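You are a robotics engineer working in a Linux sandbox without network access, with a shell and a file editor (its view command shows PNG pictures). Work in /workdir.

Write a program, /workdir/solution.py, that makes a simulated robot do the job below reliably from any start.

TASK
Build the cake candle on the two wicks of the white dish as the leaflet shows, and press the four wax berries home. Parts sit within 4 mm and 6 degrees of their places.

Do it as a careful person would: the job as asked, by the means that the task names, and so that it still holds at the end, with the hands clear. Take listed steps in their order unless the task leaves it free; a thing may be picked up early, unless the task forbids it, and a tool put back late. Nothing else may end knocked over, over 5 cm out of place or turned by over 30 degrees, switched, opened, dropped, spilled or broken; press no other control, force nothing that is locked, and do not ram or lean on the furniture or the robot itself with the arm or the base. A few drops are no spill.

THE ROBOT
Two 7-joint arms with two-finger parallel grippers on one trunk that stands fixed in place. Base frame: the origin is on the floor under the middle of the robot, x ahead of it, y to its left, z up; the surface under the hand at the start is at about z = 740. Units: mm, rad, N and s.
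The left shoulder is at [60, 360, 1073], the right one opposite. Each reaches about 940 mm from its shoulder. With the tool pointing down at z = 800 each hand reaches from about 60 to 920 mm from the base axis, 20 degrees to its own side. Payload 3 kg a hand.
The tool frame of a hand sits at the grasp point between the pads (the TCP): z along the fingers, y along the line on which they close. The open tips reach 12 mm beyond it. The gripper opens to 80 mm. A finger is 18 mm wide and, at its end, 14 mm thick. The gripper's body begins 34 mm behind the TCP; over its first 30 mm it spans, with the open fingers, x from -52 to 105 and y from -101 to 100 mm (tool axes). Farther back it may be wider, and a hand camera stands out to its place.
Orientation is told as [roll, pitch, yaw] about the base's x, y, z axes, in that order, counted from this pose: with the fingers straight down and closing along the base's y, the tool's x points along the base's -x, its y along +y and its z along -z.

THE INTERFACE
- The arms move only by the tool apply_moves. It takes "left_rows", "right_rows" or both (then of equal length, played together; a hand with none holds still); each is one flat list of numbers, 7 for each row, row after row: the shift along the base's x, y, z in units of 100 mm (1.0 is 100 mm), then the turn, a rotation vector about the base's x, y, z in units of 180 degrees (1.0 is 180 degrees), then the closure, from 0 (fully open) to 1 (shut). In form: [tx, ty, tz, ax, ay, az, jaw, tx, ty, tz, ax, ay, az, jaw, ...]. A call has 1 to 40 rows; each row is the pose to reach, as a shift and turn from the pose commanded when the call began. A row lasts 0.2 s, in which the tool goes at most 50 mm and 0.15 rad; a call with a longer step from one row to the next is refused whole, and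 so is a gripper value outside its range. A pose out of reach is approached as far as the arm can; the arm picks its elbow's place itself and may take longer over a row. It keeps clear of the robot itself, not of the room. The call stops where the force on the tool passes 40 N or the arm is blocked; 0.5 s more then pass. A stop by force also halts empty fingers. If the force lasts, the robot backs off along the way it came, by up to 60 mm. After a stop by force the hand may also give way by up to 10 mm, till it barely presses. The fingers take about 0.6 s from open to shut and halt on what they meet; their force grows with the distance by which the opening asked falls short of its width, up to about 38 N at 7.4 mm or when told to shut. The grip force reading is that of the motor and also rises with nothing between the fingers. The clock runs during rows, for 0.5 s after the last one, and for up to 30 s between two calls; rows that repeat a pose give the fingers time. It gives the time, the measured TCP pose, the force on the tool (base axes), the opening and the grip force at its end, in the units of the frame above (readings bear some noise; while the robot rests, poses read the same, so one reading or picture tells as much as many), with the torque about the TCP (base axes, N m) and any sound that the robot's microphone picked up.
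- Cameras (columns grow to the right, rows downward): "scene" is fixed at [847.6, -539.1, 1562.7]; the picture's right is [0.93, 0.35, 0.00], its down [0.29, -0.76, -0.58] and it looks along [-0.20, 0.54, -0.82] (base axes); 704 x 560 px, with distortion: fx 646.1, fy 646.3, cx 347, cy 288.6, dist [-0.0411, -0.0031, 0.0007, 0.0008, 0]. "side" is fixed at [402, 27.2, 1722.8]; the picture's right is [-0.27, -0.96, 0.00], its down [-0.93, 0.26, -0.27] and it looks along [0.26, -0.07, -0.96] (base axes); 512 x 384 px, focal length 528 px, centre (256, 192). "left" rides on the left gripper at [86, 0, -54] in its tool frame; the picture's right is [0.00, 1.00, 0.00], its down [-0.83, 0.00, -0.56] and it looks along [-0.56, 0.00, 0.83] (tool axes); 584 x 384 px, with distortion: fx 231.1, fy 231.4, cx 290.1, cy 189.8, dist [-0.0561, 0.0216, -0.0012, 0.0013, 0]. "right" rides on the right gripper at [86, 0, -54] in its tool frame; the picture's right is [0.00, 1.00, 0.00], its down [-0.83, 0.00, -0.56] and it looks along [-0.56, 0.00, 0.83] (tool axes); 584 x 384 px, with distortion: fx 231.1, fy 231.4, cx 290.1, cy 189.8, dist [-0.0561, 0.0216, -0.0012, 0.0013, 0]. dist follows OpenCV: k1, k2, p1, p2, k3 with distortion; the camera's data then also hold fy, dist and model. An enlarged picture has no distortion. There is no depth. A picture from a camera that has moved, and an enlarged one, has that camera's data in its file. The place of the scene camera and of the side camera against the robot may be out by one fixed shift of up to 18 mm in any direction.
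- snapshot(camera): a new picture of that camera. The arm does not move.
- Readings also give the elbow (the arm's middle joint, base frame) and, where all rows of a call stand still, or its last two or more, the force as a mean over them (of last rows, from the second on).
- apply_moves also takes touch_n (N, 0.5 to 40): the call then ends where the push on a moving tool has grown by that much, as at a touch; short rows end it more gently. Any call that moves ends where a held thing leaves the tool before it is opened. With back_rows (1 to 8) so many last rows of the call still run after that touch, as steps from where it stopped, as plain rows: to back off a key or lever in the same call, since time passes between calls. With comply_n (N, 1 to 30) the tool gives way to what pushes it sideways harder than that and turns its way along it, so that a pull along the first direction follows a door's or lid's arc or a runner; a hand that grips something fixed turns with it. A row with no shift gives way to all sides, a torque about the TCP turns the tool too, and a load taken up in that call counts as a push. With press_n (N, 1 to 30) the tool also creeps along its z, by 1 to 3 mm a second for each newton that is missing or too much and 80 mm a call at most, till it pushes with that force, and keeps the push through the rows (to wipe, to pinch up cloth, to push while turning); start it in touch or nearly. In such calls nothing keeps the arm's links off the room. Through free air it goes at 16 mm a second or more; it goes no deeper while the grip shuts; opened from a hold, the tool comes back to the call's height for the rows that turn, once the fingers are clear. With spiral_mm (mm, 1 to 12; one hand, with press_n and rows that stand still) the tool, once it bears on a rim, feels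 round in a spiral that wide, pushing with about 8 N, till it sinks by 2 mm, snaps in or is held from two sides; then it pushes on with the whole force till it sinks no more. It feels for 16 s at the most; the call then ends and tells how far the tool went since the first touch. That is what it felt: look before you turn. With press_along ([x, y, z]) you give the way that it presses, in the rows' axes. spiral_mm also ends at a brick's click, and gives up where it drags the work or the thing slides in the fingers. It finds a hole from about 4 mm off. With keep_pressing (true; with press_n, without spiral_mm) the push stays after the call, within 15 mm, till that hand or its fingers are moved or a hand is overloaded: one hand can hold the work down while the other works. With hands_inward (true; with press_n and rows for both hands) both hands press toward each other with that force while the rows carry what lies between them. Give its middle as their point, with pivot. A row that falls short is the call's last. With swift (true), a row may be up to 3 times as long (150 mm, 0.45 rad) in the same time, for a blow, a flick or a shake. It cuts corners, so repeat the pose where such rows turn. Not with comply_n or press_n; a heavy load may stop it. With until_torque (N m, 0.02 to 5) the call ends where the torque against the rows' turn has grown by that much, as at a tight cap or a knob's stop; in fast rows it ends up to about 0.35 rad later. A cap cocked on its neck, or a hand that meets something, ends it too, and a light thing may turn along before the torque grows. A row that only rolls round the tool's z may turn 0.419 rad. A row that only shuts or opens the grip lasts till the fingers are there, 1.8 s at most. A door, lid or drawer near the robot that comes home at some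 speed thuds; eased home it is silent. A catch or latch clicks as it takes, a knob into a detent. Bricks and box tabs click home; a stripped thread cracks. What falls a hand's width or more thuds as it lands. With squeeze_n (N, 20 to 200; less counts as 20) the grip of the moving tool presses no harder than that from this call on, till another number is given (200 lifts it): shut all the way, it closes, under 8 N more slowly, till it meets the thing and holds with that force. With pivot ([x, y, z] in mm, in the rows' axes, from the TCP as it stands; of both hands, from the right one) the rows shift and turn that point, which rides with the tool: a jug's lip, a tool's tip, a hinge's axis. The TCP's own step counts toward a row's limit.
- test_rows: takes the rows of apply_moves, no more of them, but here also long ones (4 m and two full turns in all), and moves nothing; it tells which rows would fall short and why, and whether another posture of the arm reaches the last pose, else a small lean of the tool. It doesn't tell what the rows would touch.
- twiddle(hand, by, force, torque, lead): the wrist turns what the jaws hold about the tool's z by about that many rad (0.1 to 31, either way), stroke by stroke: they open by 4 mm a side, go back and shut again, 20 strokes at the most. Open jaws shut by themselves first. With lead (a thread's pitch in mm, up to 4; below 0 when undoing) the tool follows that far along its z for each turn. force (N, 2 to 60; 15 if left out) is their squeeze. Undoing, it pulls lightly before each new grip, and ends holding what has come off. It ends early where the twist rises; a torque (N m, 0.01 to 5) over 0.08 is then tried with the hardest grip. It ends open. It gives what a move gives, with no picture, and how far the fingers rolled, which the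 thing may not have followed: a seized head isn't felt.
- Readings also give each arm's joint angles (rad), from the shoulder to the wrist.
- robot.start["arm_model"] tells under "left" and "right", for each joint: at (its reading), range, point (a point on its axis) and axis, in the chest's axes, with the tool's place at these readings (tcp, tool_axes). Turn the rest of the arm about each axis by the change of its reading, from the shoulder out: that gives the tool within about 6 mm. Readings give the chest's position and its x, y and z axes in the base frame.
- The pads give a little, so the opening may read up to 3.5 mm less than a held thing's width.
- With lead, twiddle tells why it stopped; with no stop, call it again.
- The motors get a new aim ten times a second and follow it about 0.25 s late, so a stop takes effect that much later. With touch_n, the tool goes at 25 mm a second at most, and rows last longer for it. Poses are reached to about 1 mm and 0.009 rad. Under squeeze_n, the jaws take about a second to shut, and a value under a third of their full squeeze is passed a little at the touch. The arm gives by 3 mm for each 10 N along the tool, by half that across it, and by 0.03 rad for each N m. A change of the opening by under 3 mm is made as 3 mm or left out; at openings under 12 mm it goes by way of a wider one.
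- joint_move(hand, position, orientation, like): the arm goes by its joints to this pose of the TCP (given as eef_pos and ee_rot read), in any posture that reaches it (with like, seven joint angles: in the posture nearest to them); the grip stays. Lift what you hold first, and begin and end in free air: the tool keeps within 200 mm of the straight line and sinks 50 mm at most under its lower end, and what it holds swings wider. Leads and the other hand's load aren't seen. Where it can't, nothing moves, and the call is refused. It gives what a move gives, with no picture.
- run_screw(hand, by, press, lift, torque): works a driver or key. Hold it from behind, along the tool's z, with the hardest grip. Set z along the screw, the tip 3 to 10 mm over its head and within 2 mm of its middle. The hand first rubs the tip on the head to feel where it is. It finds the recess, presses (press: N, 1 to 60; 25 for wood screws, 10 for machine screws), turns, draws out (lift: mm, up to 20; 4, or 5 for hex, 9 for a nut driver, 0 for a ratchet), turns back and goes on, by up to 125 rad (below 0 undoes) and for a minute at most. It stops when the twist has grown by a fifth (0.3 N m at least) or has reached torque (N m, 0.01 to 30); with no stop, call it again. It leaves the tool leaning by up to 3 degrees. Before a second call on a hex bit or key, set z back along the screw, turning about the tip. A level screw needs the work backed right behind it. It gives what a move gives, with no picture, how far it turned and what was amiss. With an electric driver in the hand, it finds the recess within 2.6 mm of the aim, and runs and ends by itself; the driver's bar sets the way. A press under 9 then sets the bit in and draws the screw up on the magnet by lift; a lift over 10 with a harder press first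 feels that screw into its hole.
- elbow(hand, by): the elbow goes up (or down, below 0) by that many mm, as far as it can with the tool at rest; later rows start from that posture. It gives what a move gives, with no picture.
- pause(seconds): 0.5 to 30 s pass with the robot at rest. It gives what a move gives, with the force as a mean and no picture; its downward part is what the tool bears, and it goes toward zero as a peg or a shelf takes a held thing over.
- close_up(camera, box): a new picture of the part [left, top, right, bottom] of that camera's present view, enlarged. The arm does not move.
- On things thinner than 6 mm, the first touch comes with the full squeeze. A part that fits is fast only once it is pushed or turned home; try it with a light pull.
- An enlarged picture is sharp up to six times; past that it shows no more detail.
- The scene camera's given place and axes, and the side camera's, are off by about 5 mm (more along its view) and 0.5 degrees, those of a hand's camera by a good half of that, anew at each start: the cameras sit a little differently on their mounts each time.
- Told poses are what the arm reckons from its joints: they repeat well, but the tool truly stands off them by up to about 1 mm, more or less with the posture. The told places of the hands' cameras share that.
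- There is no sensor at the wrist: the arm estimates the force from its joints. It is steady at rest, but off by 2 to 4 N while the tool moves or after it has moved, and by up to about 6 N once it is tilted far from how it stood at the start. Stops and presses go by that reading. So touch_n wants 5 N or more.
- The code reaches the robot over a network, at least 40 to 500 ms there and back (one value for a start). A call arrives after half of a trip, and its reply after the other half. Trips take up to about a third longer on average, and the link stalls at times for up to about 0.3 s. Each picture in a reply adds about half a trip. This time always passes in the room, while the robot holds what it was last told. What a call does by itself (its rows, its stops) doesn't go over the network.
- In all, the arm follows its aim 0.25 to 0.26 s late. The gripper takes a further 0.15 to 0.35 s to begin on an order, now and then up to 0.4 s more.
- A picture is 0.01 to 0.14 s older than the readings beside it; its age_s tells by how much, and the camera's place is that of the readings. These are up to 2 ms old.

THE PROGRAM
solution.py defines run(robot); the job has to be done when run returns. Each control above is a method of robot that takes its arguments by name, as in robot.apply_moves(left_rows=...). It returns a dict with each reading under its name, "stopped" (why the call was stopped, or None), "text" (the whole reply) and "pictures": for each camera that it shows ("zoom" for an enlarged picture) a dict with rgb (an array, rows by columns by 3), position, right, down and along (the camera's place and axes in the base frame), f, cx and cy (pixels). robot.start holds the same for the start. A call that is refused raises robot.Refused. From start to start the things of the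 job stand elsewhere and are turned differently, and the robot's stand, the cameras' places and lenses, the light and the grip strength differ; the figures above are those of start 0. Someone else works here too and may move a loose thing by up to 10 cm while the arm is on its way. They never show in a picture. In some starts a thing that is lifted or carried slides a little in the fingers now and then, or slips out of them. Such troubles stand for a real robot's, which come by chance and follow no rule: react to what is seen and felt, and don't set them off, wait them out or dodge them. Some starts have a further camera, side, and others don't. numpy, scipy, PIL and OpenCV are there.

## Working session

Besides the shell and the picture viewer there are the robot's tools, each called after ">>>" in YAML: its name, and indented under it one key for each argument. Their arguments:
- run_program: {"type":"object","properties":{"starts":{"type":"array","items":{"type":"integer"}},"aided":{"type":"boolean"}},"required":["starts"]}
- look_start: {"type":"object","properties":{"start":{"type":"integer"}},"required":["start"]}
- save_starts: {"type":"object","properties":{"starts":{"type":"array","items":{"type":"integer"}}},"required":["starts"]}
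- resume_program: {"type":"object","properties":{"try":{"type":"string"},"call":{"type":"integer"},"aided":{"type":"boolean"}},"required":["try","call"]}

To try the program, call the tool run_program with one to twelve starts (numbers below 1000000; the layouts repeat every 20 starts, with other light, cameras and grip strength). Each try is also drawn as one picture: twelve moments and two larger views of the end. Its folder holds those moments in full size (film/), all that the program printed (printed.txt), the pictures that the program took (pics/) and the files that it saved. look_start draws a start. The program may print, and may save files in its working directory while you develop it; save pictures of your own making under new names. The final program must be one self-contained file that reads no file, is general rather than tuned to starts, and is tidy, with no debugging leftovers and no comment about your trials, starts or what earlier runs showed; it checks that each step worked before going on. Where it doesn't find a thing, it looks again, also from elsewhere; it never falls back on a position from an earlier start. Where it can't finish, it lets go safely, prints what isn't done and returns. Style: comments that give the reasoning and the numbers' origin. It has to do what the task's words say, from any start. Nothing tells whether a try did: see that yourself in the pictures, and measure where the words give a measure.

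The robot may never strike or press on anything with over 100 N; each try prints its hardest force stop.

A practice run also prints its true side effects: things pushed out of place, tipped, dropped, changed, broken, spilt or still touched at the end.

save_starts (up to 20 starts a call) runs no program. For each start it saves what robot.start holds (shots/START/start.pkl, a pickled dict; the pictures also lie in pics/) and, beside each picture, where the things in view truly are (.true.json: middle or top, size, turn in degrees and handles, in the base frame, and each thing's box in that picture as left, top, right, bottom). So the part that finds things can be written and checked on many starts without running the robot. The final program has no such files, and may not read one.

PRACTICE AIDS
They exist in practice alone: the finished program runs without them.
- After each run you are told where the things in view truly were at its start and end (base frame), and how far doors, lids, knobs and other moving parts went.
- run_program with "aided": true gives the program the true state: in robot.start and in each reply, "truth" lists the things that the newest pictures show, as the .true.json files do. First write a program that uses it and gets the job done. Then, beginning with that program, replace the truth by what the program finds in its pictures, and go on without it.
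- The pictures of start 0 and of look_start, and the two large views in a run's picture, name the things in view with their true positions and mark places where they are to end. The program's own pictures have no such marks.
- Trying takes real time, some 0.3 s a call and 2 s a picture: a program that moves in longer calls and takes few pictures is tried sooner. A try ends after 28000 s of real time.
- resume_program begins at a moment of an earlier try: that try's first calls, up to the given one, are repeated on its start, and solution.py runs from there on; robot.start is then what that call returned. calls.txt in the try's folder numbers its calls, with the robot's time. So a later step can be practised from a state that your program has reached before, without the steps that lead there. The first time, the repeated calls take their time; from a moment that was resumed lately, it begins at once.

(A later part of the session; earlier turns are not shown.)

```bash
cd /workdir; cat src/g_job.py
```

```text
# ---------------------------------------------------------------------------------------------
# The job
# ---------------------------------------------------------------------------------------------
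CRUISE = TABLE + 140       # with the TCP this high, a held part clears the finished cake
HOVER = 50.0               # the last look at a part is taken from this far over its grasp
LAYER_OPENING = 63.0       # leaves 6.5 mm to either side; neighbours may lie close
SLIDING_OPENING = 44.0     # both tips stay on a layer's top up to 20 mm off its middle
LAYER_SQUEEZE = 30.0
BERRY_SQUEEZE = 20.0       # the least there is; the full 38 N crush a berry
BERRY_OPENING = 30.0
BERRY_READINGS = (14, 23)
SLOT = 8.0                 # between the peg's 5.4 mm and the base's 14.4 mm
# The tool's pose on an upright berry that leaves the base 2 mm clear of the tips; a berry's pose
# on the sides of a level hand's fingers; and from where that hand's camera sees the peg level.
FROM_ABOVE = frame((0, 0, BASE + 2 + FINGER_TIP)) @ DOWN
RESTING = axes((BASE - FINGER_HALF, 0, 2), (0, 0, 1), (-1, 0, 0))
LOOKING_ON = frame((-85, 0, 60))
UNDER = 14.0               # that much lower, its fingers pass under the peg
# A search round the aim, in two rings of six: under a light touch a hole is found from 1.2 mm off.
ASIDES = [(0, 0)] + [(radius * np.cos(angle), radius * np.sin(angle)) for radius, first in ((1.6, 0), (2.9, 30))
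                     for angle in np.radians(first + np.array([0, 180, 60, 240, 120, 300]))]
ATTEMPTS = 8
# Left-hand survey poses (position, yaw, pitch) that see the table's middle from five sides.
SURVEY = (((600, 170, 1000), 0, 12), ((660, 40, 990), 35, 0), ((660, 60, 980), -75, 25),
          ((590, 250, 990), -165, 34), ((560, 330, 980), -70, 5))


@dataclass(eq=False)
class Grasp:
    cost: float            # about 1 for each thing that is a little awkward
    hand: Hand
    pose: np.ndarray
    opening: float
    readings: tuple        # the least and the greatest opening that it may read when shut
    square: bool = False   # it lets a berry be stood up


class Job:
    def __init__(self, robot):
        self.body = Body(robot)
        self.hands = self.body.hands
        self.scene = Scene()
        self.calibrated = self.up_to_date = False

    # -- Getting about --------------------------------------------------------------------------
    def is_free(self, hand, pose, obstacles, margin, opening=None):
        room = self.scene.room(pose, opening or hand.opening, obstacles, hand.load)
        return min(room) >= margin and np.isfinite(hand.strain(pose))

    def travel(self, hand, target, opening=None):
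        """Goes straight up, across and straight down, by the way that strains the arm least."""
        start, obstacles = hand.pose, self.scene.obstacles()
        widest = max(hand.opening, opening or 0)
        middle = (530, np.clip((start[1, 3] + target[1, 3]) / 2, -250, 250), CRUISE)

        def stops(pose):
            """Between both ends the hand may stand upright, or turn over the table's middle."""
            upright = aim(pose[:3, 3], np.degrees(yaw_and_lean(pose)[0]))
            return [], [upright], [frame(middle, turn_of(pose))], [frame(middle, turn_of(upright))]

        def effort(way):
            return 0.15 * len(way) + max(hand.strain(pose) for pose in hand.path([at_least(pose, CRUISE) for pose in way], 60, 0.2))

        ways = [[start, *first, *second, target] for first, second in product(stops(start), stops(target))]
        for way, z in product(sorted(ways, key=effort), CRUISE + np.array([0, 40, 100])):
            route = [at_least(pose, z) for pose in way]
            climb = len(hand.path(route[:1], 25))
            if all(self.is_free(hand, pose, obstacles, 10, widest) for pose in hand.path(route, 25)[climb:]) and hand.can(*route):
                hand.move(route[0])
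                hand.move(*route[1:], target, opening=opening)
                return
        raise Trouble(f"the {hand.name} hand has no free way")

    def park(self, hand):
        """Out of the other hand's way and out of its pictures."""
        target = aim((480, 420 * hand.side, 1050))
        if gap(hand.pose, target)[0] < 10:
            return
        if self.scene.dish is None or hand.pose[2, 3] > CRUISE + 90 and hand.pose[0, 3] < 680:
            hand.move(target)
        else:
            self.travel(hand, target)
        hand.untwist()

    def stereo(self, hand, point, before=()):
        """Close-ups of a berry from either side of where the hand is, as far out as there is room."""
        here, obstacles, views = hand.pose, self.scene.obstacles(), []
        for side in (-1, 1):
            # Going back as well brings the berry out from behind the fingers.
            sideways = (side * here[:3, 1] - 0.7 * here[:3, 0]) * (1, 1, 0)
            pose = here
            for _ in range(4):
                if self.is_free(hand, frame(10 * sideways) @ pose, obstacles, 5):
                    pose = frame(10 * sideways) @ pose
            hand.move(pose)
            views.append(hand.close_up(around(point, 30), before))
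        hand.move(here)
        return views

    # -- Knowing the table ----------------------------------------------------------------------
    def survey(self):
        views = []
        for hand in self.hands:
            self.park(self.body.other(hand))
            own = []
            for (x, y, z), yaw, pitch in SURVEY:
                hand.move(aim((x, y * hand.side, z), yaw * hand.side, pitch), opening=80)
                own.append(hand.snapshot())
            self.park(hand)
            for _ in range(2):         # the second round starts from a better idea of the wood
                hand.wood = np.median([view.wood() for view in own], 0)
            views += own
        scene = self.scene
        scene.update(views)
        if not self.calibrated:
            for hand in self.hands:
                calibrate(hand, [view for view in views if view.hand is hand], [scene.dish] + scene.loose)
            self.calibrated = True
            scene.update(views)
        dish = scene.dish
        dish.pose = fit("dish", dish.pose, [view for view in views if view.shows(dish.place)], (5, 5, 0, 0, 0, 0.1), 8, scene.masking(dish, dish.pose))[0]
        scene.add_layers(views)
        scene.add_berries(views)
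        scene.add_clutter(views)

    def lying(self, kind):
        """The loose part of this kind that lies nearest to the dish."""
        parts = [part for part in self.scene.loose if part.kind == kind]
        if not parts:
            raise Trouble(f"no {kind} shows")
        return min(parts, key=lambda part: norm(part.place - self.scene.dish.place))

    # -- Taking up and setting down ---------------------------------------------------------------
    def choose(self, part, grasps):
        """The index of the least awkward grasp that the arm reaches and that has room."""
        obstacles, rated = self.scene.obstacles(part), []
        for index, grasp in sorted(enumerate(grasps), key=lambda entry: entry[1].cost):
            if np.isinf(grasp.cost) or (len(rated) > 5 and grasp.cost > min(rated)[0]):
                break
            hand = grasp.hand
            distance, angle = gap(hand.pose, raised(grasp.pose, HOVER))
            cost = grasp.cost + min(distance / 60 + 2 * angle, 0.8) + 0.1 * (hand.side * grasp.pose[1, 3] < 0)
            cost += hand.strain(grasp.pose) + hand.strain(at_least(grasp.pose, CRUISE))
            room, height = self.scene.room(grasp.pose, grasp.opening, obstacles) if np.isfinite(cost) else (0, 0)
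            if room > 1.2 and height > 1.2:
                rated.append((cost + max(0, 8 - room) ** 2 / 16, index))
        for _, index in sorted(rated)[:12]:
            grasp = grasps[index]
            self.park(self.body.other(grasp.hand))
            if grasp.hand.can(at_least(grasp.pose, CRUISE), grasp.pose):
                return index
        raise NoRoom(f"there is no room to take the {part.kind}")

    def measure(self, hand, part):
        """Looks closely at a lying part from over it."""
        if part.is_berry:
            views = self.stereo(hand, part.place)
            pose, agreement = lying_berry(views, part.kind, berry_near(views, part.kind, part.place), part.pose)
        else:
            pose, agreement = fit(part.kind, part.pose, [hand.snapshot()], (8, 8, 0.3, 0, 0, 0.15), 10, self.scene.masking(part, part.pose))
        note('measure', part.kind, pose[:3, 3], gap(pose, part.pose), np.degrees(np.arccos(pose[2, 2])), agreement)
        if agreement < 0.55:
            raise Trouble(f"the {part.kind} is not where it was")
        part.pose = pose

    def take(self, part, grasps):
        """Takes up a part by the best of grasps(part), looking again when the hand is over it."""
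        options = grasps(part)
        for _ in range(4):
            index = self.choose(part, options)
            planned = options[index]
            hand = planned.hand
            self.travel(hand, raised(planned.pose, HOVER), planned.opening)
            self.measure(hand, part)
            options = grasps(part)
            grasp = options[index]
            distance, angle = gap(planned.pose, grasp.pose)
            room, height = self.scene.room(grasp.pose, grasp.opening, self.scene.obstacles(part))
            if distance < 9 and angle < 0.3 and room > 0.8 and height > -0.5 and np.isfinite(hand.strain(grasp.pose)):
                break
        else:
            raise Trouble(f"the {part.kind} keeps looking different")
        grasp.pose = raised(grasp.pose, max(0, 1.2 - height))
        note('grasp', hand.name, grasp.cost, grasp.square, grasp.pose[:3, 3], np.degrees(yaw_and_lean(grasp.pose)[1]), self.scene.room(grasp.pose, grasp.opening, self.scene.obstacles(part)))
        # It comes down in the plane of its fingers.
        hand.move(frame((HOVER - 15) * across(UP, grasp.pose[:3, 1])) @ grasp.pose, opening=grasp.opening)
        if hand.feel(grasp.pose) > 3:
            raise Trouble(f"the fingers met something on their way round the {part.kind}")
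        hand.settle(grasp.pose)
        hand.shut(BERRY_SQUEEZE if part.is_berry else LAYER_SQUEEZE)
        reading = hand.opening
        note('shut', reading, hand.reading('finger_force'))
        if not grasp.readings[0] < reading < grasp.readings[1]:
            hand.open(grasp.opening)
            raise Trouble(f"the fingers shut to {reading:.0f} mm on the {part.kind}")
        hand.load = Part(part.kind, inv(hand.pose) @ part.pose)
        self.scene.loose.remove(part)
        hand.move(raised(hand.pose, 25), step=10)
        self.check_grip(hand)
        return grasp

    def check_grip(self, hand):
        if not hand.is_holding():
            raise Trouble(f"the {hand.load.kind} slipped out of the {hand.name} hand")

    def free_place(self, hand):
        """The hand's pose that has its load on a free part of the table."""
        load, obstacles = hand.load, self.scene.obstacles()
        # A layer is laid flat. A berry topples as it will, but has to lean for that: it can stand on its peg.
        grip = aim((0, 0, 0), 0, 35 * (abs(load.pose[2, 2]) > 0.96)) if load.is_berry else inv(load.pose)
        lowest = put(grip, np.vstack([*load.solids(), corners(hand_boxes(0)[0], 1)]))[:, 2].min()
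        yaws = sorted(np.radians(np.arange(0, 360, 30)), key=lambda yaw: gap(flat(0, 0, 0, yaw) @ grip, hand.pose)[1])
        for spot, yaw in product(self.scene.free_spots(24 if load.is_berry else 34)[:200], yaws):
            pose = flat(*spot, TABLE - lowest, yaw) @ grip
            if hand.strain(pose) < 0.5 and self.scene.room(pose, hand.opening + 12, obstacles, load)[0] > 7:
                return pose
        raise Trouble(f"there is no room to lay down the {load.kind}")

    def set_down(self, hand):
        """Lays down what the hand holds, feeling its way: something may have been moved there."""
        for _ in range(3):
            pose = self.free_place(hand)
            self.travel(hand, at_least(pose, CRUISE))
            short = hand.feel(pose)
            self.check_grip(hand)
            part = Part(hand.load.kind, hand.pose @ hand.load.pose)
            if short < 8:
                break
            self.scene.clutter = np.vstack([self.scene.clutter, part.surface() - short * UP])
        else:
            raise Trouble(f"the {part.kind} finds no bare table")
        self.scene.loose.append(part)
        hand.open(hand.opening + 12)
        hand.move(raised(hand.pose, HOVER))
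        return part

    # -- The layers -------------------------------------------------------------------------------
    def release(self, hand, grip, obstacles):
        """How the hand with this grip (its pose on the layer) best lets go: cost, turn and height.

        Under the palm the wicks' ends would meet the hand before the lowest layers are down, so
        those slide the last 30 mm or less, guided by the wicks.
        """
        options = [(np.inf, 0, 0)]
        for turn in (0, np.pi):
            pose = self.scene.seat(self.scene.stacked) @ flat(0, 0, 0, turn) @ grip
            strain = hand.strain(pose) + hand.strain(at_least(pose, CRUISE))
            for lift in np.arange(0, 42 if np.isfinite(strain) else 0, 3):
                if self.scene.room(raised(pose, lift), LAYER_OPENING, obstacles)[0] > 1.5:
                    options.append((strain + lift / 60 + 0.02 * gap(pose, hand.pose)[1], turn, lift))
                    break
        return min(options)

    def layer_grasps(self, layer):
        """Grasps across the width. The tips end 2.5 mm over the underside, which is below the cream's beads.

        On a layer that rests on something they end as low as there is room, 5 mm under its top at least.
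        """
        grasps, wicks, is_flat = [], self.scene.wicks(), layer.lies_flat
        tips = [2.5] if is_flat else np.arange(-3, THICKNESS[layer.kind] - 5, 2.7)
        for offset, pitch, tip, hand in product((0, 14, -14, 28, -28, 42, -42), (0, 12, -12, 24, -24), tips, self.hands):
            height = tip + FINGER_TIP * np.cos(np.radians(pitch)) + FINGER_HALF * abs(np.sin(np.radians(pitch)))
            grip = aim((offset, 0, height), 0, pitch)
            # A hand that cannot reach the dish may still bring the layer nearer.
            cost = abs(offset) / 35 + abs(pitch) / 30 + (min(self.release(hand, grip, wicks)[0], 9) if is_flat else max(tip, 0) / 2)
            grasps += [Grasp(cost, hand, layer.pose @ flat(0, 0, 0, turn) @ grip, LAYER_OPENING, (45, 53)) for turn in (0, np.pi)]
        return grasps

    def slides(self, layer):
        """Free level ways (lists of poses) to where the layer can be taken, the shortest first."""
        scene, obstacles = self.scene, self.scene.obstacles(layer)
        near, level = obstacles[norm(obstacles - layer.place, axis=1) < 280], flat(*layer.place, yaw_of(layer.pose))

        def room(pose):
            """How far the layer is from what reaches above its underside, and from the table's edge."""
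< truncated lines 276-430 >
...s plane over the 8 mm to either side of the axis.
            edge = put(berry.pose, (0, 0, BASE + 1.5 + 8 * abs(np.tan(np.radians(pitch)))))
            square = axes(edge, -axis, across(-UP, axis)) @ frame(turn=(np.radians(roll), 0, 0))
            pose = square @ frame(turn=(0, np.radians(pitch), 0)) @ frame((-FINGER_HALF, 0, -depth))
            cost = abs(pitch) / 20 + abs(roll) / 20 + (depth - 4.5) / 6 + at_socket[hand]
            grasps.append(Grasp(cost, hand, pose, BERRY_OPENING, BERRY_READINGS, square=True))
        return grasps

    def body_grasps(self, berry):
        """Grasps round the body, to move it to where there is room; best across its axis."""
        axis, surface, grasps = berry.pose[:3, 2], berry.surface(), []
        heading = np.degrees(np.arctan2(axis[1], axis[0])) if abs(axis[2]) < 0.9 else 0
        leans = [(pitch, 0) for pitch in (0, 15, -15, 30, -30, 42, 52)] + list(product((0, 15, -15), (12, -12)))
        for yaw, (pitch, roll), depth, offset in product(range(0, 360, 10), leans, (4.5, 7, 9), (0, 4, -4)):
            pose = aim(berry.place, heading + yaw, pitch, roll) @ frame((offset, 0, -depth))
            widths = put(inv(pose), surface)[:, 1]
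            pose = pose @ frame((0, (widths.max() + widths.min()) / 2, 0))
            cost = 4 + 3 * (axis @ pose[:3, 1]) ** 2 + abs(pitch) / 40 + abs(roll) / 15 + (depth - 4.5) / 4 + abs(offset) / 4
            grasps += [Grasp(cost, hand, pose, np.ptp(widths) + 9, (13, 34)) for hand in self.hands]
        return grasps

    def sight_berry(self, watcher, guess, kind, before=()):
        """The pose of a berry that the other hand bears, as the watcher's own arm reckons it."""
        views = self.stereo(watcher, guess[:3, 3], before)
        guess = frame(berry_near(views, kind, guess[:3, 3]) - guess[:3, 3]) @ guess
        pose, agreement = fit(kind, guess, views, (3, 3, 3, 0.2, 0.2, 0), 5)
        note('sight', watcher.name, pose[:3, 3], pose[:3, 2], agreement)
        if agreement < 0.5 or pose[2, 2] < 0.93:
            raise Trouble(f"the {kind} does not stand upright")
        return pose

    def meeting_place(self, hand):
        """Where the held berry is stood up: its pose as the hand faces it, and as the other hand does."""
        helper, obstacles = self.body.other(hand), self.scene.obstacles()
        # Far from the table's edge, a berry that slips does not roll off it.
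        spots = sorted(product(range(480, 661, 20), range(-120, 121, 40)), key=lambda spot: abs(spot[1]) / 2 - spot[0])
        for height, spot, swing in product((160, 190, 220), spots, np.radians([10, 0])):
            mine, theirs = [flat(*spot, TABLE + height, (swing - np.pi / 2) * each.side) for each in (hand, helper)]
            poses = [(hand, mine @ inv(hand.load.pose)), (hand, mine @ FROM_ABOVE), (hand, raised(mine @ FROM_ABOVE, HOVER)),
                     (helper, theirs @ LOOKING_ON @ inv(RESTING)), (helper, raised(theirs @ inv(RESTING), -UNDER)),
                     (helper, raised(theirs @ inv(RESTING) @ frame((0, 0, -60)), -UNDER))]
            if all(each.strain(pose) < 0.2 and self.is_free(each, pose, obstacles, 20, 40) for each, pose in poses):
                return mine, theirs
        raise Trouble("there is no room for the hands to meet")

    def support(self, helper, hand, place):
        """Brings the helper's fingers under the base of the berry that the hand holds near this place."""
        berry = hand.load
        self.travel(helper, place @ LOOKING_ON @ inv(RESTING), BERRY_OPENING)
        self.check_grip(hand)
        seen = self.sight_berry(helper, hand.pose @ berry.pose, berry.kind, hand.finger_tips())
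        note('peg', put(inv(hand.pose @ berry.pose) @ seen, (0, 0, BASE)))
        under = frame(put(seen, (0, 0, BASE - 1)) - put(place, (0, 0, BASE))) @ place @ inv(RESTING)
        # At first the slot is as wide as it can be without letting the base in.
        below = raised(under, -UNDER)
        helper.move(below @ frame((0, 0, -40)), below, step=20, opening=12.5)
        helper.settle(below)
        short = helper.feel(under, 6, 2)
        note('under', short, helper.reading('wrist_force'), helper.opening)
        if short > 4 or not hand.is_holding():
            helper.move(below, below @ frame((0, 0, -60)), step=20)
            raise Trouble(f"the {berry.kind}'s peg does not go between the fingers")
        helper.open(SLOT)
        note('slot', helper.opening, helper.reading('finger_force'))

    def stand_up(self, hand):
        """Turns a grip across a berry into one from its tip.

        The hand holds the berry upright, and the helper's fingers come under its base with the
        peg between them. There it rests while the hand lets go and comes again from above.
        The helper never grips: the jaws meet a thing as thin as the peg with their full squeeze.
        """
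        helper, berry = self.body.other(hand), hand.load
        berry.pose = axes(berry.place, (0, 0, 1), berry.pose[:3, 2])
        mine, theirs = self.meeting_place(hand)
        self.travel(hand, mine @ inv(berry.pose))
        self.support(helper, hand, theirs)
        hand.open(BERRY_OPENING + 4)
        back = hand.pose @ frame((0, 0, -40))
        hand.move(back, raised(back, HOVER), step=20)
        for _ in range(3):
            hand.move(raised(mine @ FROM_ABOVE, HOVER), step=20)
            seen = helper.pose @ RESTING
            with suppress(Trouble):        # however it looks, it is safer in the hand than left to fall
                seen = self.sight_berry(hand, seen, berry.kind)
            note('rests', put(inv(helper.pose), seen[:3, 3]))
            seen = frame(seen[:3, 3] - mine[:3, 3]) @ mine
            hand.move(raised(seen @ FROM_ABOVE, 25))
            if hand.feel(seen @ FROM_ABOVE) < 3:
                hand.settle(seen @ FROM_ABOVE)
                break
        hand.shut(BERRY_SQUEEZE)
        note('taken', hand.opening, hand.reading('finger_force'))
        hand.load = Part(berry.kind, inv(hand.pose) @ seen)
        helper.open(20)
        helper.move(helper.pose @ frame((0, 0, -60)), step=20)
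        self.check_grip(hand)

    def inspect(self, hand):
        """Measures how the peg sticks out of the hand: the other hand's camera sees it from two sides."""
        watcher, berry = self.body.other(hand), hand.load
        place = np.array([np.clip(hand.pose[0, 3], 480, 620), np.clip(hand.pose[1, 3], -120, 120), CRUISE + 5])
        # At this pitch the camera looks level; at 230 mm its fingers clear the turning palm.
        self.travel(watcher, watcher.facing(place - 20 * UP, 230, -90 * watcher.side, -56))
        views = []
        for yaw in (-40, -140):
            self.travel(hand, aim(place, yaw * hand.side))
            views.append(watcher.close_up(around(put(hand.pose @ berry.pose, (0, 0, BASE)), 25), hand.finger_tips()))
        views.append(hand.close_up(around(put(hand.pose, berry.place), 25)))
        self.check_grip(hand)
        pose, agreement = fit(berry.kind, berry.pose, views, (3, 1, 3, 0.2, 0.2, 0), 6, holder=hand)
        note('inspect', berry.place, pose[:3, 3], pose[:3, 2], put(pose, (0, 0, PEG_END)), agreement)
        if agreement < 0.5 or pose[2, 2] > -0.9:
            raise Trouble(f"the {berry.kind} is askew in the hand")
        berry.pose = axes(pose[:3, 3], (1, 0, 0), pose[:3, 2])
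        self.park(watcher)

    def look_at_socket(self, hand, along, grip):
        """A berry's place for a hand with this grip, and a close-up of it.

        That is taken from 20 degrees off the vertical, where an error in height matters little.
        """
        scene, turn = self.scene, flat(0, 0, 0, self.facing_cake(hand, along, grip)[1])
        self.travel(hand, at_least(scene.socket(along) @ turn @ grip @ frame((-45, 0, 0)), CRUISE), None if hand.load else 40)
        view = hand.snapshot()
        hidden = [solid for part in scene.cake() if part.is_berry for solid in part.solids(2)]
        hidden += [put(view.tool, solid) for solid in hand.load.solids(2)] if hand.load else []
        icing, agreement = fit(ORDER[-1], scene.seat(len(ORDER) - 1), [view], (4, 4, 0.7, 0, 0, 0.05), 8, hidden)
        note('icing', put(inv(scene.seat(len(ORDER) - 1)), icing[:3, 3]), agreement)
        if agreement < 0.55:
            raise Trouble("the cake is not where it was")
        scene.dish.pose = flat(*icing[:2, 3], scene.dish.place[2], yaw_of(icing))
        return scene.socket(along) @ turn, hand.close_up(around(put(scene.socket(along), (0, 0, BASE / 2)), 20))

    def facing_cake(self, hand, along, grip):
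        """The cost and the turn of the easier way to hold the hand over a socket, closing across the cake."""
        poses = [(self.scene.socket(along) @ flat(0, 0, 0, turn) @ grip, turn) for turn in (0, np.pi)]
        return min((hand.strain(pose) + hand.strain(raised(pose, 50) @ frame((-45, 0, 0))) + 0.05 * gap(pose, hand.pose)[1], turn)
                   for pose, turn in poses)

    def insert(self, hand, along):
        """Sets the held berry's peg in a socket and lets go."""
        berry = hand.load
        for asides in (ASIDES[:1], ASIDES[:7], ASIDES):      # after a miss it may have slid in the fingers
            self.inspect(hand)
            place, view = self.look_at_socket(hand, along, inv(berry.pose))
            hole = hole_near(view, raised(place, BASE - 0.6))        # the dark begins within its chamfer
            if hole is None:
                raise Trouble(f"the {berry.kind}'s socket does not show")
            place = place @ frame(hole)
            hand.move(at_least(place @ inv(berry.pose), CRUISE))
            for aside in asides:
                self.check_grip(hand)
                over, inside = [place @ frame((*aside, height)) @ inv(berry.pose) for height in (13, 1)]
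                hand.move(over, step=10)
                hand.settle(over, 0.3)
                # The peg runs in freely but for its last 1.2 mm; beside the socket it stops at its full length.
                short = hand.feel(inside, 6, 1.5)
                note('insert', short, hand.reading('wrist_force'), hand.opening, aside, put(inv(place), put(hand.pose, berry.place)))
                self.check_grip(hand)
                if short < 3 or self.body.snapped:
                    hand.open(28)
                    return
                hand.move(raised(hand.pose, 7), step=10)
        raise Trouble(f"the {berry.kind}'s peg does not find its socket")

    def press_home(self, along, kind):
        """Presses on the standing berry's tip with the shut fingers, harder and harder till it snaps in."""
        scene = self.scene
        grip = frame((0, 0, PROFILE[kind][-1][0] + FINGER_TIP)) @ DOWN
        hand = min(self.hands, key=lambda hand: self.facing_cake(hand, along, grip)[0] + gap(hand.pose, scene.socket(along))[0] / 1000)
        self.park(self.body.other(hand))
        place, view = self.look_at_socket(hand, along, grip)
        pose, agreement = fit(kind, raised(place, 1), [view], (2, 2, 0.5, 0, 0, 0), 5)
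        note('stands', put(inv(place), pose[:3, 3]), agreement)
        if agreement < 0.5 or gap(pose, place)[0] > 7:
            scene.seated.remove((along, kind))
            raise Trouble(f"the {kind} does not stand in its socket")
        place[:2, 3] = pose[:2, 3]
        hand.shut(BERRY_SQUEEZE)
        hand.move(at_least(place @ grip, CRUISE), raised(place @ grip, 12), step=20)
        short = hand.feel(raised(place @ grip, -3), 5, 1.5)
        note('touch', short, hand.pose[:3, 3], hand.reading('wrist_force'))
        for force in range(8, 29, 2):      # the wax bears 30 N
            if self.body.snapped:
                break
            hand.play([hand.pose] * 4, press_n=force)
            note('press', force, hand.pose[:3, 3], hand.reading('wrist_force'))
        hand.move(at_least(hand.pose, CRUISE), step=15)
        if not self.body.snapped:
            raise Trouble(f"the {kind} does not snap home")
        scene.pressed.append((along, kind))

    def add_berry(self, along, kind):
        scene = self.scene
        if (along, kind) not in scene.seated:
            berry = self.lying(kind)
            for _ in range(3):
                grasp = self.take(berry, lambda part: self.square_grasps(part, along) + self.body_grasps(part))
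                if grasp.square:
                    break
                berry = self.set_down(grasp.hand)
            else:
                raise Trouble(f"the {kind} cannot be taken across its axis")
            self.stand_up(grasp.hand)
            self.body.snapped = False      # it may snap home as early as it is set in
            self.insert(grasp.hand, along)
            scene.seated.append((along, kind))
        self.press_home(along, kind)

    # -- The whole --------------------------------------------------------------------------------
    def clear_hands(self):
        """Draws both hands out of whatever they were at, lays down what they hold and parks them."""
        for hand in self.hands:
            if hand.load is not None:
                hand.shut(BERRY_SQUEEZE if hand.load.is_berry else LAYER_SQUEEZE)      # on nothing, if it has just slipped
            if not hand.is_holding():
                hand.load = None
        for hand in sorted(self.hands, key=lambda hand: (hand.load is not None, -hand.pose[2, 3])):
            is_level = hand.pose[2, 2] > -0.4
            hand.play(hand.path([at_least(hand.pose @ frame((0, 0, -50 * is_level)), CRUISE)], 15))
            if hand.load is not None:
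                self.set_down(hand)
            self.park(hand)

    def achieve(self, is_done, step):
        """Takes the step till its goal is reached, starting afresh after each trouble."""
        for _ in range(ATTEMPTS):
            try:
                if not self.up_to_date:
                    self.clear_hands()
                    self.survey()
                    self.up_to_date = True
                if not is_done():
                    step()
            except Trouble as trouble:
                print(f"Starting afresh: {trouble}.")
                note('TROUBLE', trouble)
                self.up_to_date = False
            if is_done():
                return True
        return False

    def work(self):
        scene = self.scene
        if all(self.achieve(lambda: scene.stacked > level, self.add_layer) for level in range(len(ORDER))):
            for entry in SOCKETS:
                self.achieve(lambda: entry in scene.pressed, lambda: self.add_berry(*entry))
        for _ in range(3):
            with suppress(Trouble):
                self.clear_hands()
                break
        missing = [f"the {kind} layer" for kind in ORDER[scene.stacked:]]
        missing += [f"a {kind}" for along, kind in SOCKETS if (along, kind) not in scene.pressed]
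        print(f"Not done: {', '.join(missing)}." if missing else "The cake candle is built and its berries are home.")
```

```bash
cd /workdir; sed -n 272,435p src/g_job.py
```

```text
        near, level = obstacles[norm(obstacles - layer.place, axis=1) < 280], flat(*layer.place, yaw_of(layer.pose))

        def room(pose):
            """How far the layer is from what reaches above its underside, and from the table's edge."""
            local = put(inv(pose), near)
            beside = np.abs(local[(local[:, 2] > 2) & (local[:, 2] < 40), :2]) - np.array(LAYER) / 2
            return np.array([beside.max(1).min(initial=99), Part(layer.kind, pose).solids()[0][:, 0].min() - scene.borders.near])

        least = np.minimum(room(layer.pose) - 1, 6)        # it may begin in touch with a neighbour, or over the edge
        steps = range(-135, 136, 15)
        for x, y, turn in sorted(product(steps, steps, np.radians(range(-90, 91, 30))), key=lambda way: norm(way[:2]) + 60 * abs(way[2])):
            count = int(np.hypot(x, y) + 60 * abs(turn)) // 6 + 2
            way = [level @ flat(x * part, y * part, 0, turn * part) @ inv(level) @ layer.pose for part in np.linspace(0, 1, count)]
            if room(way[-1])[0] < 10 or any((room(pose) < least).any() for pose in way):
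                continue
            grasps = [way[-1] @ aim((offset, 0, 2.5 + FINGER_TIP), yaw) for offset in (0, 28, -28) for yaw in (0, 180)]
            if any(min(hand.strain(pose) for hand in self.hands) < 0.7 and scene.room(pose, LAYER_OPENING, obstacles)[0] > 6 for pose in grasps):
                yield way

    def slide(self, layer):
        """Slides a layer out of a tight place with the finger tips on its top, the palm along it.

        The pads hold the wax better than the table does: under 8 N it follows within about 3 mm.
        """
        obstacles, top = self.scene.obstacles(layer), THICKNESS[layer.kind]
        grips = [aim((offset, 0, top + FINGER_TIP), yaw, pitch) for pitch in (0, 20, -20, 40, -40) for offset in (0, 20, -20) for yaw in (90, -90)]

        def plan():
            for way in islice(self.slides(layer), 40):
                for grip, hand in product(grips, sorted(self.hands, key=lambda hand: norm(hand.shoulder - layer.place))):
                    poses = [pose @ grip for pose in way[::3] + way[-1:]]
                    lasts = [hand.posture(pose)[2] for pose in poses]
                    if np.ptp(lasts) < np.pi and all(hand.strain(pose) < 1 and self.is_free(hand, pose, obstacles, 3, SLIDING_OPENING) for pose in poses):
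                        return hand, grip, way
            raise Trouble(f"there is no room to slide the {layer.kind}")

        hand, grip, way = plan()
        self.park(self.body.other(hand))
        self.travel(hand, raised(way[0] @ grip, HOVER), SLIDING_OPENING)
        self.measure(hand, layer)
        if gap(layer.pose, way[0])[0] > 6:
            raise Trouble(f"the {layer.kind} is not where it was")
        if hand.feel(raised(way[0] @ grip, -4), 5) > 10:
            raise Trouble(f"the fingers met something on their way to the {layer.kind}")
        start = hand.pose
        way = [pose @ inv(way[0]) @ start for pose in way[:1] + way]
        hand.play(way, press_n=8, press_along=[0, 0, -1])
        layer.pose = way[-1] @ inv(start) @ layer.pose
        note('slid', layer.place, gap(hand.pose, way[-1]))
        hand.move(raised(hand.pose, HOVER), step=20)

    def sight_dish(self, hand, view):
        """Measures the dish anew, from what shows of it past the cake and the hand's load."""
        scene = self.scene
        hidden = [solid for part in scene.cake() for solid in part.solids(3)]
        if hand.load is not None:
            hidden += [put(view.tool, solid) for solid in hand.load.solids(2)]
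        pose, agreement = fit("dish", scene.dish.pose, [view], (5, 5, 0.3, 0, 0, 0.1), 6, hidden)
        note('dish', pose[:3, 3], gap(pose, scene.dish.pose), agreement)
        if agreement < 0.55:
            return False
        scene.dish.pose = pose
        return True

    def look_past_layer(self, hand):
        """Measures a dish that the held layer hides: from 240 mm, it shows whole 150 mm to one side."""
        yaw = np.degrees(yaw_and_lean(hand.pose)[0])
        for side in sorted((hand.pose[:3, 1], -hand.pose[:3, 1]), key=lambda side: side[0]):
            with suppress(Trouble):
                self.travel(hand, hand.facing(self.scene.dish.place + 150 * side, 240, yaw, 0))
                if self.sight_dish(hand, hand.snapshot()):
                    return
            self.check_grip(hand)
        raise Trouble("the dish is not where it was")

    def sight_layer(self, hand, view):
        """Measures the held layer anew: it may have slid in the fingers."""
        layer = hand.load
        pose, agreement = fit(layer.kind, layer.pose, [view], (8, 0.5, 2, 0.01, 0.1, 0.02), 10, holder=hand)
        if agreement < 0.5:
            raise Trouble(f"the {layer.kind} does not sit in the hand as it did")
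        if layer.kind == "cream":
            # Its glossy beads make it look shorter than it is, so the nearer hole has the last word.
            # The dark of that begins under a chamfer 2 mm deep.
            along = max(WICKS, key=lambda along: put(pose, (along, 0, 0))[0])
            hole = hole_near(view, view.tool @ pose @ frame((along, 0, THICKNESS["cream"] - 2)))
            pose = pose if hole is None else pose @ frame(hole * (1, 0, 0))
        note('held', put(inv(layer.pose), pose[:3, 3]), np.degrees(turn_of(inv(layer.pose) @ pose)), agreement)
        layer.pose = pose

    def thread(self, hand):
        """Lowers the held layer over the wicks and lets go of it."""
        scene, layer = self.scene, hand.load
        cost, turn, _ = self.release(hand, inv(layer.pose), scene.obstacles(scene.dish))
        if np.isinf(cost):
            raise Trouble(f"the {hand.name} hand cannot bring the {layer.kind} to the dish")

        def with_underside_at(z, aside=(0, 0)):
            seat = scene.seat(scene.stacked)
            return seat @ flat(*aside, z - seat[2, 3], turn) @ inv(layer.pose)

        tips = TABLE + WICK_TOP
        self.travel(hand, with_underside_at(tips + 14))
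        for aside in ASIDES:
            for _ in range(3):
                self.check_grip(hand)
                view = hand.snapshot()
                self.sight_layer(hand, view)
                if not self.sight_dish(hand, view):
                    self.look_past_layer(hand)
                    self.travel(hand, with_underside_at(tips + 14))
                distance, angle = gap(hand.pose, with_underside_at(tips + 14))
                if distance < 4 and angle < 0.05:
                    break
                hand.move(with_underside_at(tips + 14))
            hand.move(with_underside_at(tips + 4, aside), step=5)
            hand.settle(with_underside_at(tips + 4, aside), 0.35)
            lift = self.release(hand, inv(layer.pose), scene.obstacles(scene.dish))[2]
            # Wicks that miss the holes stop the layer at their tips, 24 mm or more short.
            short = hand.feel(with_underside_at(scene.seat(scene.stacked)[2, 3] + lift, aside), 6, 4)
            note('thread', lift, short, hand.reading('wrist_force'), aside, turn)
            self.check_grip(hand)
            if short < 8:
                break
            hand.move(with_underside_at(tips + 14), step=15)
        else:
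            raise Trouble(f"the {layer.kind} does not go over the wicks")
        hand.open(LAYER_OPENING)
        hand.move(at_least(hand.pose, CRUISE), step=20)

    def add_layer(self):
        scene = self.scene
        layer = self.lying(ORDER[scene.stacked])
        for berry in [part for part in scene.loose if part.is_berry and put(inv(layer.pose), part.place)[2] > 2]:
            if KDTree(layer.surface()).query(berry.surface())[0].min() < 3.5:       # lies on it or leans on it
                with suppress(NoRoom):
                    self.set_down(self.take(berry, self.body_grasps).hand)
        # One that rests on something is only got flat for now: both may shift any way as they part.
        self.up_to_date = layer.lies_flat
        try:
            hand = self.take(layer, self.layer_grasps).hand
        except NoRoom:
            self.slide(layer)
            return
        if not self.up_to_date:
            self.set_down(hand)
            return
        self.thread(hand)
        if not scene.has_grown([hand.snapshot()]):
            raise Trouble(f"the {layer.kind} does not show on the cake")
        scene.stacked += 1

    # -- The berries ------------------------------------------------------------------------------
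    def square_grasps(self, berry, along):
        """Grasps across the berry's axis that leave its base clear of the fingers, on the camera's side."""
        axis, grasps = berry.pose[:3, 2], []
        at_socket = {hand: self.facing_cake(hand, along, FROM_ABOVE)[0] if abs(axis[2]) < 0.7 else np.inf for hand in self.hands}
        for pitch, roll, depth, hand in product((0, 10, -10), (0, 10, -10, 20, -20), (4.5, 6, 7.5), self.hands):
            # The fingers keep 1.5 mm behind the base's plane over the 8 mm to either side of the axis.
            edge = put(berry.pose, (0, 0, BASE + 1.5 + 8 * abs(np.tan(np.radians(pitch)))))
            square = axes(edge, -axis, across(-UP, axis)) @ frame(turn=(np.radians(roll), 0, 0))
            pose = square @ frame(turn=(0, np.radians(pitch), 0)) @ frame((-FINGER_HALF, 0, -depth))
            cost = abs(pitch) / 20 + abs(roll) / 20 + (depth - 4.5) / 6 + at_socket[hand]
            grasps.append(Grasp(cost, hand, pose, BERRY_OPENING, BERRY_READINGS, square=True))
```

```bash
cd /workdir; cat src/a_base.py src/f_scene.py
```

```text
"""Builds the cake candle: six wax layers on the dish's two wicks, then four berries.

Plan
  1. Both hand cameras survey the table; the same pictures calibrate their mounts.
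  2. Each layer is taken across its width, measured in the hand and lowered over the wicks.
  3. The berries lie on their sides. A hand takes one across its body, stands it on the other
     hand's fingers, takes it again from the tip, sets the peg in its socket and presses it home.
Every step is checked by sight or feel and is tried again when it did not work.

Units are mm, N and rad (degrees where a name or comment says so). A pose is a 4 x 4 matrix.
"""
from collections import Counter
from contextlib import suppress
from dataclasses import dataclass
from functools import cache, cached_property
from itertools import combinations, islice, product

import cv2
import numpy as np
from scipy import ndimage
from scipy.optimize import least_squares
from scipy.spatial import KDTree
from scipy.spatial.transform import Rotation

# ---------------------------------------------------------------------------------------------
# The parts. Sizes were measured in enlarged pictures from several sides.
# ---------------------------------------------------------------------------------------------
TABLE = 740.0
ORDER = ("brown", "cream", "pink", "cream", "yellow", "green")    # the leaflet's steps 2 to 7
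THICKNESS = {"brown": 14.0, "cream": 10.0, "pink": 14.0, "yellow": 14.0, "green": 11.0}
LAYER = (120.0, 50.0)
DISH = (162.0, 88.0)
DISH_TOP = 9.0
WICKS = (-30.0, 30.0)                  # along the dish; the layers' holes lie alike
WICK_TOP = 95.0
BLOCK = (172.0, 34.0, 16.0)            # the wooden berry block, only ever an obstacle here
BLOCK_PITCH = 44.0                     # from one of its four holes to the next
LEAFLET = (420.0, 193.0, 265.0)        # wide, deep and high
# The leaflet's step 8, with each socket's place along the icing.
SOCKETS = ((-13.0, "blackberry"), (13.0, "blackberry"), (-48.0, "strawberry"), (48.0, "strawberry"))
# A berry's radius along its axis, from the middle of its thick part (0) toward the tip.
BASE = -8.0                            # its flat base, from which the peg sticks out
PEG_END = BASE - 8.8
PEG = [(PEG_END, 1.8), (PEG_END + 1, 2.7), (BASE + 1, 2.7)]
PROFILE = {
    "blackberry": [(BASE, 7.2), (-5.5, 8.6), (-0.7, 9.2), (4, 8.6), (8.5, 6.4), (11.7, 2.0)],
    "strawberry": [(BASE, 7.3), (-4.7, 10.1), (-1, 10.25), (3, 9.8), (7, 7.9), (12.5, 4.9), (14.3, 3.2), (15, 1.0)],
}

# Colours as (log R/G, log B/G, log G), less those of the table's wood in the same picture:
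# that takes out the colour cast and the exposure. Each is a middle and a half range.
COLOUR = {
    "brown": ((0.19, 0.29, -0.80), (0.14, 0.21, 0.60)),
    "pink": ((0.27, 0.60, -0.15), (0.14, 0.16, 0.60)),
    "yellow": ((-0.02, -0.36, 0.10), (0.12, 0.21, 0.55)),
    "green": ((-0.43, 0.20, 0.15), (0.12, 0.11, 0.60)),
    "white": ((-0.18, 0.45, 0.35), (0.10, 0.15, 0.50)),
    "wood": ((0.01, 0.05, -0.20), (0.10, 0.24, 0.75)),
    "pad": ((-0.18, 0.40, -1.55), (0.22, 0.30, 0.85)),       # the black finger pads
    "mat": ((-0.35, 0.38, -0.15), (0.09, 0.11, 0.50)),     # the green table next to the wooden one
}
WOOD_HUE = np.array([0.17, -0.51])     # the wood's own log R/G and log B/G in white light

HANDS = ("left", "right")
UP = np.array([0.0, 0.0, 1.0])
inv = np.linalg.inv
norm = np.linalg.norm


class Trouble(Exception):
    """A step did not work out; it may be tried again."""


class NoRoom(Trouble):
    """No hand can get at a part where it lies."""


# ---------------------------------------------------------------------------------------------
# Geometry
# ---------------------------------------------------------------------------------------------
def unit(v):
    v = np.asarray(v, float)
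    return v / np.maximum(norm(v, axis=-1, keepdims=True), 1e-9)


def across(v, axis):
    """The direction of v's part at right angles to the unit vector axis."""
    return unit(v - axis * np.dot(v, axis))


def wrap(angle, period=2 * np.pi):
    return (angle + period / 2) % period - period / 2


def frame(position=(0, 0, 0), turn=(0, 0, 0)):
    pose = np.eye(4)
    pose[:3, :3] = cv2.Rodrigues(np.array(turn, float))[0]
    pose[:3, 3] = position
    return pose


def flat(x, y, z, yaw):
    return frame((x, y, z), (0, 0, yaw))


def axes(position, x, z):
    """The pose with this z axis whose x axis comes closest to x."""
    z = unit(z)
    x = across(np.asarray(x, float), z)
    pose = frame(position)
    pose[:3, :3] = np.c_[x, np.cross(z, x), z]
    return pose


def put(pose, points):
    return np.asarray(points, float) @ pose[:3, :3].T + pose[:3, 3]


def raised(pose, by):
    return frame((0, 0, by)) @ pose


def at_least(pose, z):
    return raised(pose, max(0.0, z - pose[2, 3]))


def yaw_of(pose):
    return np.arctan2(pose[1, 0], pose[0, 0])


def turn_of(pose):
    return Rotation.from_matrix(pose[:3, :3]).as_rotvec()


def gap(a, b):
    """Distance and angle between two poses."""
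    return norm(a[:3, 3] - b[:3, 3]), norm(turn_of(inv(a) @ b))


DOWN = np.diag([-1.0, 1.0, -1.0, 1.0])


def aim(position, yaw=0.0, pitch=0.0, roll=0.0):
    """A tool pose, in degrees from straight down. A positive pitch raises the camera's side."""
    yaw, pitch, roll = np.radians([yaw, pitch, roll])
    return flat(*position, yaw) @ frame(turn=(0, pitch, 0)) @ frame(turn=(roll, 0, 0)) @ DOWN


def yaw_and_lean(pose):
    """Splits a tool's orientation into a yaw and a lean (a rotation vector) that turns with it."""
    axis = np.cross(-UP, pose[:3, 2])
    lean = unit(axis) * np.arctan2(norm(axis), -pose[2, 2])
    yaw = yaw_of(frame(turn=-lean) @ pose @ DOWN)
    return yaw, put(flat(0, 0, 0, -yaw), lean)


# ---------------------------------------------------------------------------------------------
# What stands where
# ---------------------------------------------------------------------------------------------
class Scene:
    """The latest knowledge of the table, and how much room it leaves a hand."""

    def __init__(self):
        self.dish = None
        self.stacked = 0               # layers of ORDER that are on the wicks
        self.seated = []               # entries of SOCKETS whose berry is in ...
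        self.pressed = []              # ... and has snapped home
        self.loose = []                # layers and berries that lie about
        self.blocks = []
        self.clutter = np.zeros((0, 3))    # points on all other things
        self.borders = None

    def seat(self, level):
        """Where the layer with this index belongs."""
        return raised(self.dish.pose, DISH_TOP + sum(THICKNESS[kind] for kind in ORDER[:level]))

    def socket(self, along):
        """Where the berry at this place along the icing belongs."""
        return self.seat(len(ORDER)) @ frame((along, 0, -BASE))

    def cake(self):
        """What is on the dish."""
        return ([Part(kind, self.seat(level)) for level, kind in enumerate(ORDER[:self.stacked])]
                + [Part(kind, self.socket(along)) for along, kind in self.seated])

    def wicks(self):
        return put(self.dish.pose, [(along, 0, z) for along in WICKS for z in np.arange(WICK_TOP, DISH_TOP, -4)])

    def obstacles(self, but=None):
        parts = [self.dish] + self.cake() + self.loose
        return np.vstack([self.clutter, self.wicks()] + [part.surface() for part in parts if part is not but])

    def room(self, pose, opening, obstacles, load=None):
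        """A hand's least distance from the obstacles (30 at most), and from the table."""
        boxes = hand_boxes(opening)
        if load is not None:
            held = np.vstack(load.solids())
            boxes = np.r_[boxes, [np.c_[held.min(0), held.max(0)]]]
        points = put(pose, np.vstack([corners(box) for box in boxes]))
        close = np.all((obstacles > points.min(0) - 30) & (obstacles < points.max(0) + 30), 1)
        local = put(inv(pose), obstacles[close])
        outside = np.maximum(np.maximum(boxes[:, None, :, 0] - local, local - boxes[:, None, :, 1]), 0)
        return norm(outside, axis=2).min(initial=30), points[:, 2].min() - TABLE

    def free_spots(self, radius):
        """Places on the table with this much room round them, the roomiest first."""
        obstacles = self.obstacles()
        spots = cells(TABLE)[::5, ::5].reshape(-1, 3)
        spots = spots[(spots[:, 0] > self.borders.near + 60) & (self.borders.beyond_foot(spots) < -100) & (np.abs(spots[:, 1]) < 300), :2]
        to_any = KDTree(obstacles[:, :2]).query(spots)[0]
        # The palm is 101 mm to either side and 46 mm over the finger tips.
        to_tall = KDTree(obstacles[obstacles[:, 2] > TABLE + 30, :2]).query(spots)[0]
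        merit = np.minimum(to_any, radius + 35) + 0.4 * np.minimum(to_tall, 140) - 0.04 * norm(spots - (550, 0), axis=1)
        return [spots[k] for k in np.argsort(-merit) if to_any[k] > radius]

    def has_grown(self, views):
        """Whether the next layer's colour shows where its top face belongs."""
        if self.stacked == len(ORDER):
            return False
        kind = ORDER[self.stacked]
        face = put(self.seat(self.stacked), slab(LAYER, [(5, THICKNESS[kind])]))
        shown = np.concatenate([view.mask(kind)[view.covered([face]) * view.clear() > 0] for view in views])
        note('face', kind, shown.mean())
        return np.count_nonzero(shown) > 0.7 * len(shown)

    def update(self, views):
        """Finds the dish and the loose layers roughly."""
        self.borders = Borders(views)
        barred = self.borders.in_leaflet(cells(TABLE))
        dish = find_slab(views, "dish", barred, set(ORDER[:self.stacked + (self.dish is not None)]) - {"cream"})
        if dish is None:
            raise Trouble("the dish does not show")
        if self.dish is not None and abs(wrap(yaw_of(dish.pose) - yaw_of(self.dish.pose))) > np.pi / 2:
            dish.pose = dish.pose @ flat(0, 0, 0, np.pi)        # keeps the sockets' sides as they were
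        self.dish, self.loose = dish, []
        barred |= footprint(dish, 3)
        for kind in ORDER[self.stacked:]:
            layer = find_slab(views, kind, barred)
            if layer is not None:
                self.loose.append(layer)
                barred |= footprint(layer, -3)

    def masking(self, part, pose):
        """The solids that reach high enough to hide a part at this pose, or that share its colour."""
        lowest = put(pose, surface_points(part.kind))[:, 2].min()
        taller = [other for other in self.cake() + [berry for berry in self.loose if berry.is_berry] if other.surface()[:, 2].max() > lowest]
        white = [other for other in [self.dish] + self.cake() + self.loose if {part.kind, other.kind} <= {"cream", "dish"}]
        return [solid for other in taller + white if other is not part for solid in other.solids(2)]

    def fit_layer(self, layer, views, guesses, least):
        """Gives a layer the pose, free in all six ways, that agrees best near these guesses; if that is enough."""
        fits = [fit(layer.kind, guess, [view for view in views if view.shows(guess[:3, 3])], (6, 6, 6, 0.15, 0.15, 0.1), 8, self.masking(layer, guess))
                for guess in guesses]
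        fits = [(pose, agreement) for pose, agreement in fits if agreement > least and not self.borders.in_leaflet(pose[:3, 3])]
        if fits:
            layer.pose = max(fits, key=lambda found: found[1])[0]
            note('layer', layer.kind, len(guesses), layer.place, layer.pose[:3, 0], layer.pose[:3, 2], max(found[1] for found in fits), layer.lies_flat)
            if layer.lies_flat:
                layer.pose = flat(*layer.place[:2], TABLE, yaw_of(layer.pose))
        return bool(fits)

    def add_layers(self, views):
        """Measures the layers that lie flat, and looks for the others: one that was dropped may rest on anything."""
        self.loose = [layer for layer in self.loose if self.fit_layer(layer, views, [layer.pose], 0.75)]
        for kind in (Counter(ORDER[self.stacked:]) - Counter(layer.kind for layer in self.loose)).elements():
            layer, guesses = Part(kind, np.eye(4)), []
            for floor in (frame(TABLE * UP), self.seat(self.stacked)):       # the cake hides nothing that is on top of it
                guesses += fallen_layers(views, kind, floor[2, 3], self.borders, self.masking(layer, floor))
            if self.fit_layer(layer, views, guesses, 0.65):
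                self.loose.append(layer)
        # One that slipped over the wicks may have slid home by itself, or may hang on one of them.
        seat = self.seat(self.stacked)[:3, 3]
        over = [layer for layer in self.loose if norm((layer.place - seat)[:2]) < 45]
        if self.has_grown(views) and all(norm(layer.place - seat) < 6 for layer in over):
            self.stacked += 1
            self.loose = [layer for layer in self.loose if layer not in over]

    def add_berries(self, views):
        """Finds the berries that are not yet seated; other red things are larger or lie off the table."""
        cake = self.cake()
        for kind in PROFILE:
            points = [point for point in find_berries(views, kind)
                      if not self.borders.in_leaflet(point) and all(norm(point - part.place) > 12 for part in cake if part.is_berry)]
            wanted = sum(entry[1] == kind and entry not in self.seated for entry in SOCKETS)
            for point in points[:wanted]:
                seeing = [view for view in views if view.sample(view.pixels(point[None]), view.clear())[0]]
                closest = sorted(seeing, key=lambda view: norm(view.eye - point))[:4]
                self.loose.append(Part(kind, lying_berry(closest, kind, point)[0]))

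    def add_clutter(self, views):
        self.blocks = find_blocks(views) or self.blocks         # a dropped layer may cover its holes
        blocks = [block.surface() for block in self.blocks]
        others = find_clutter(views, [self.dish] + self.cake() + self.loose, self.borders)
        self.clutter = np.vstack([*blocks, others, self.borders.surface()])
```

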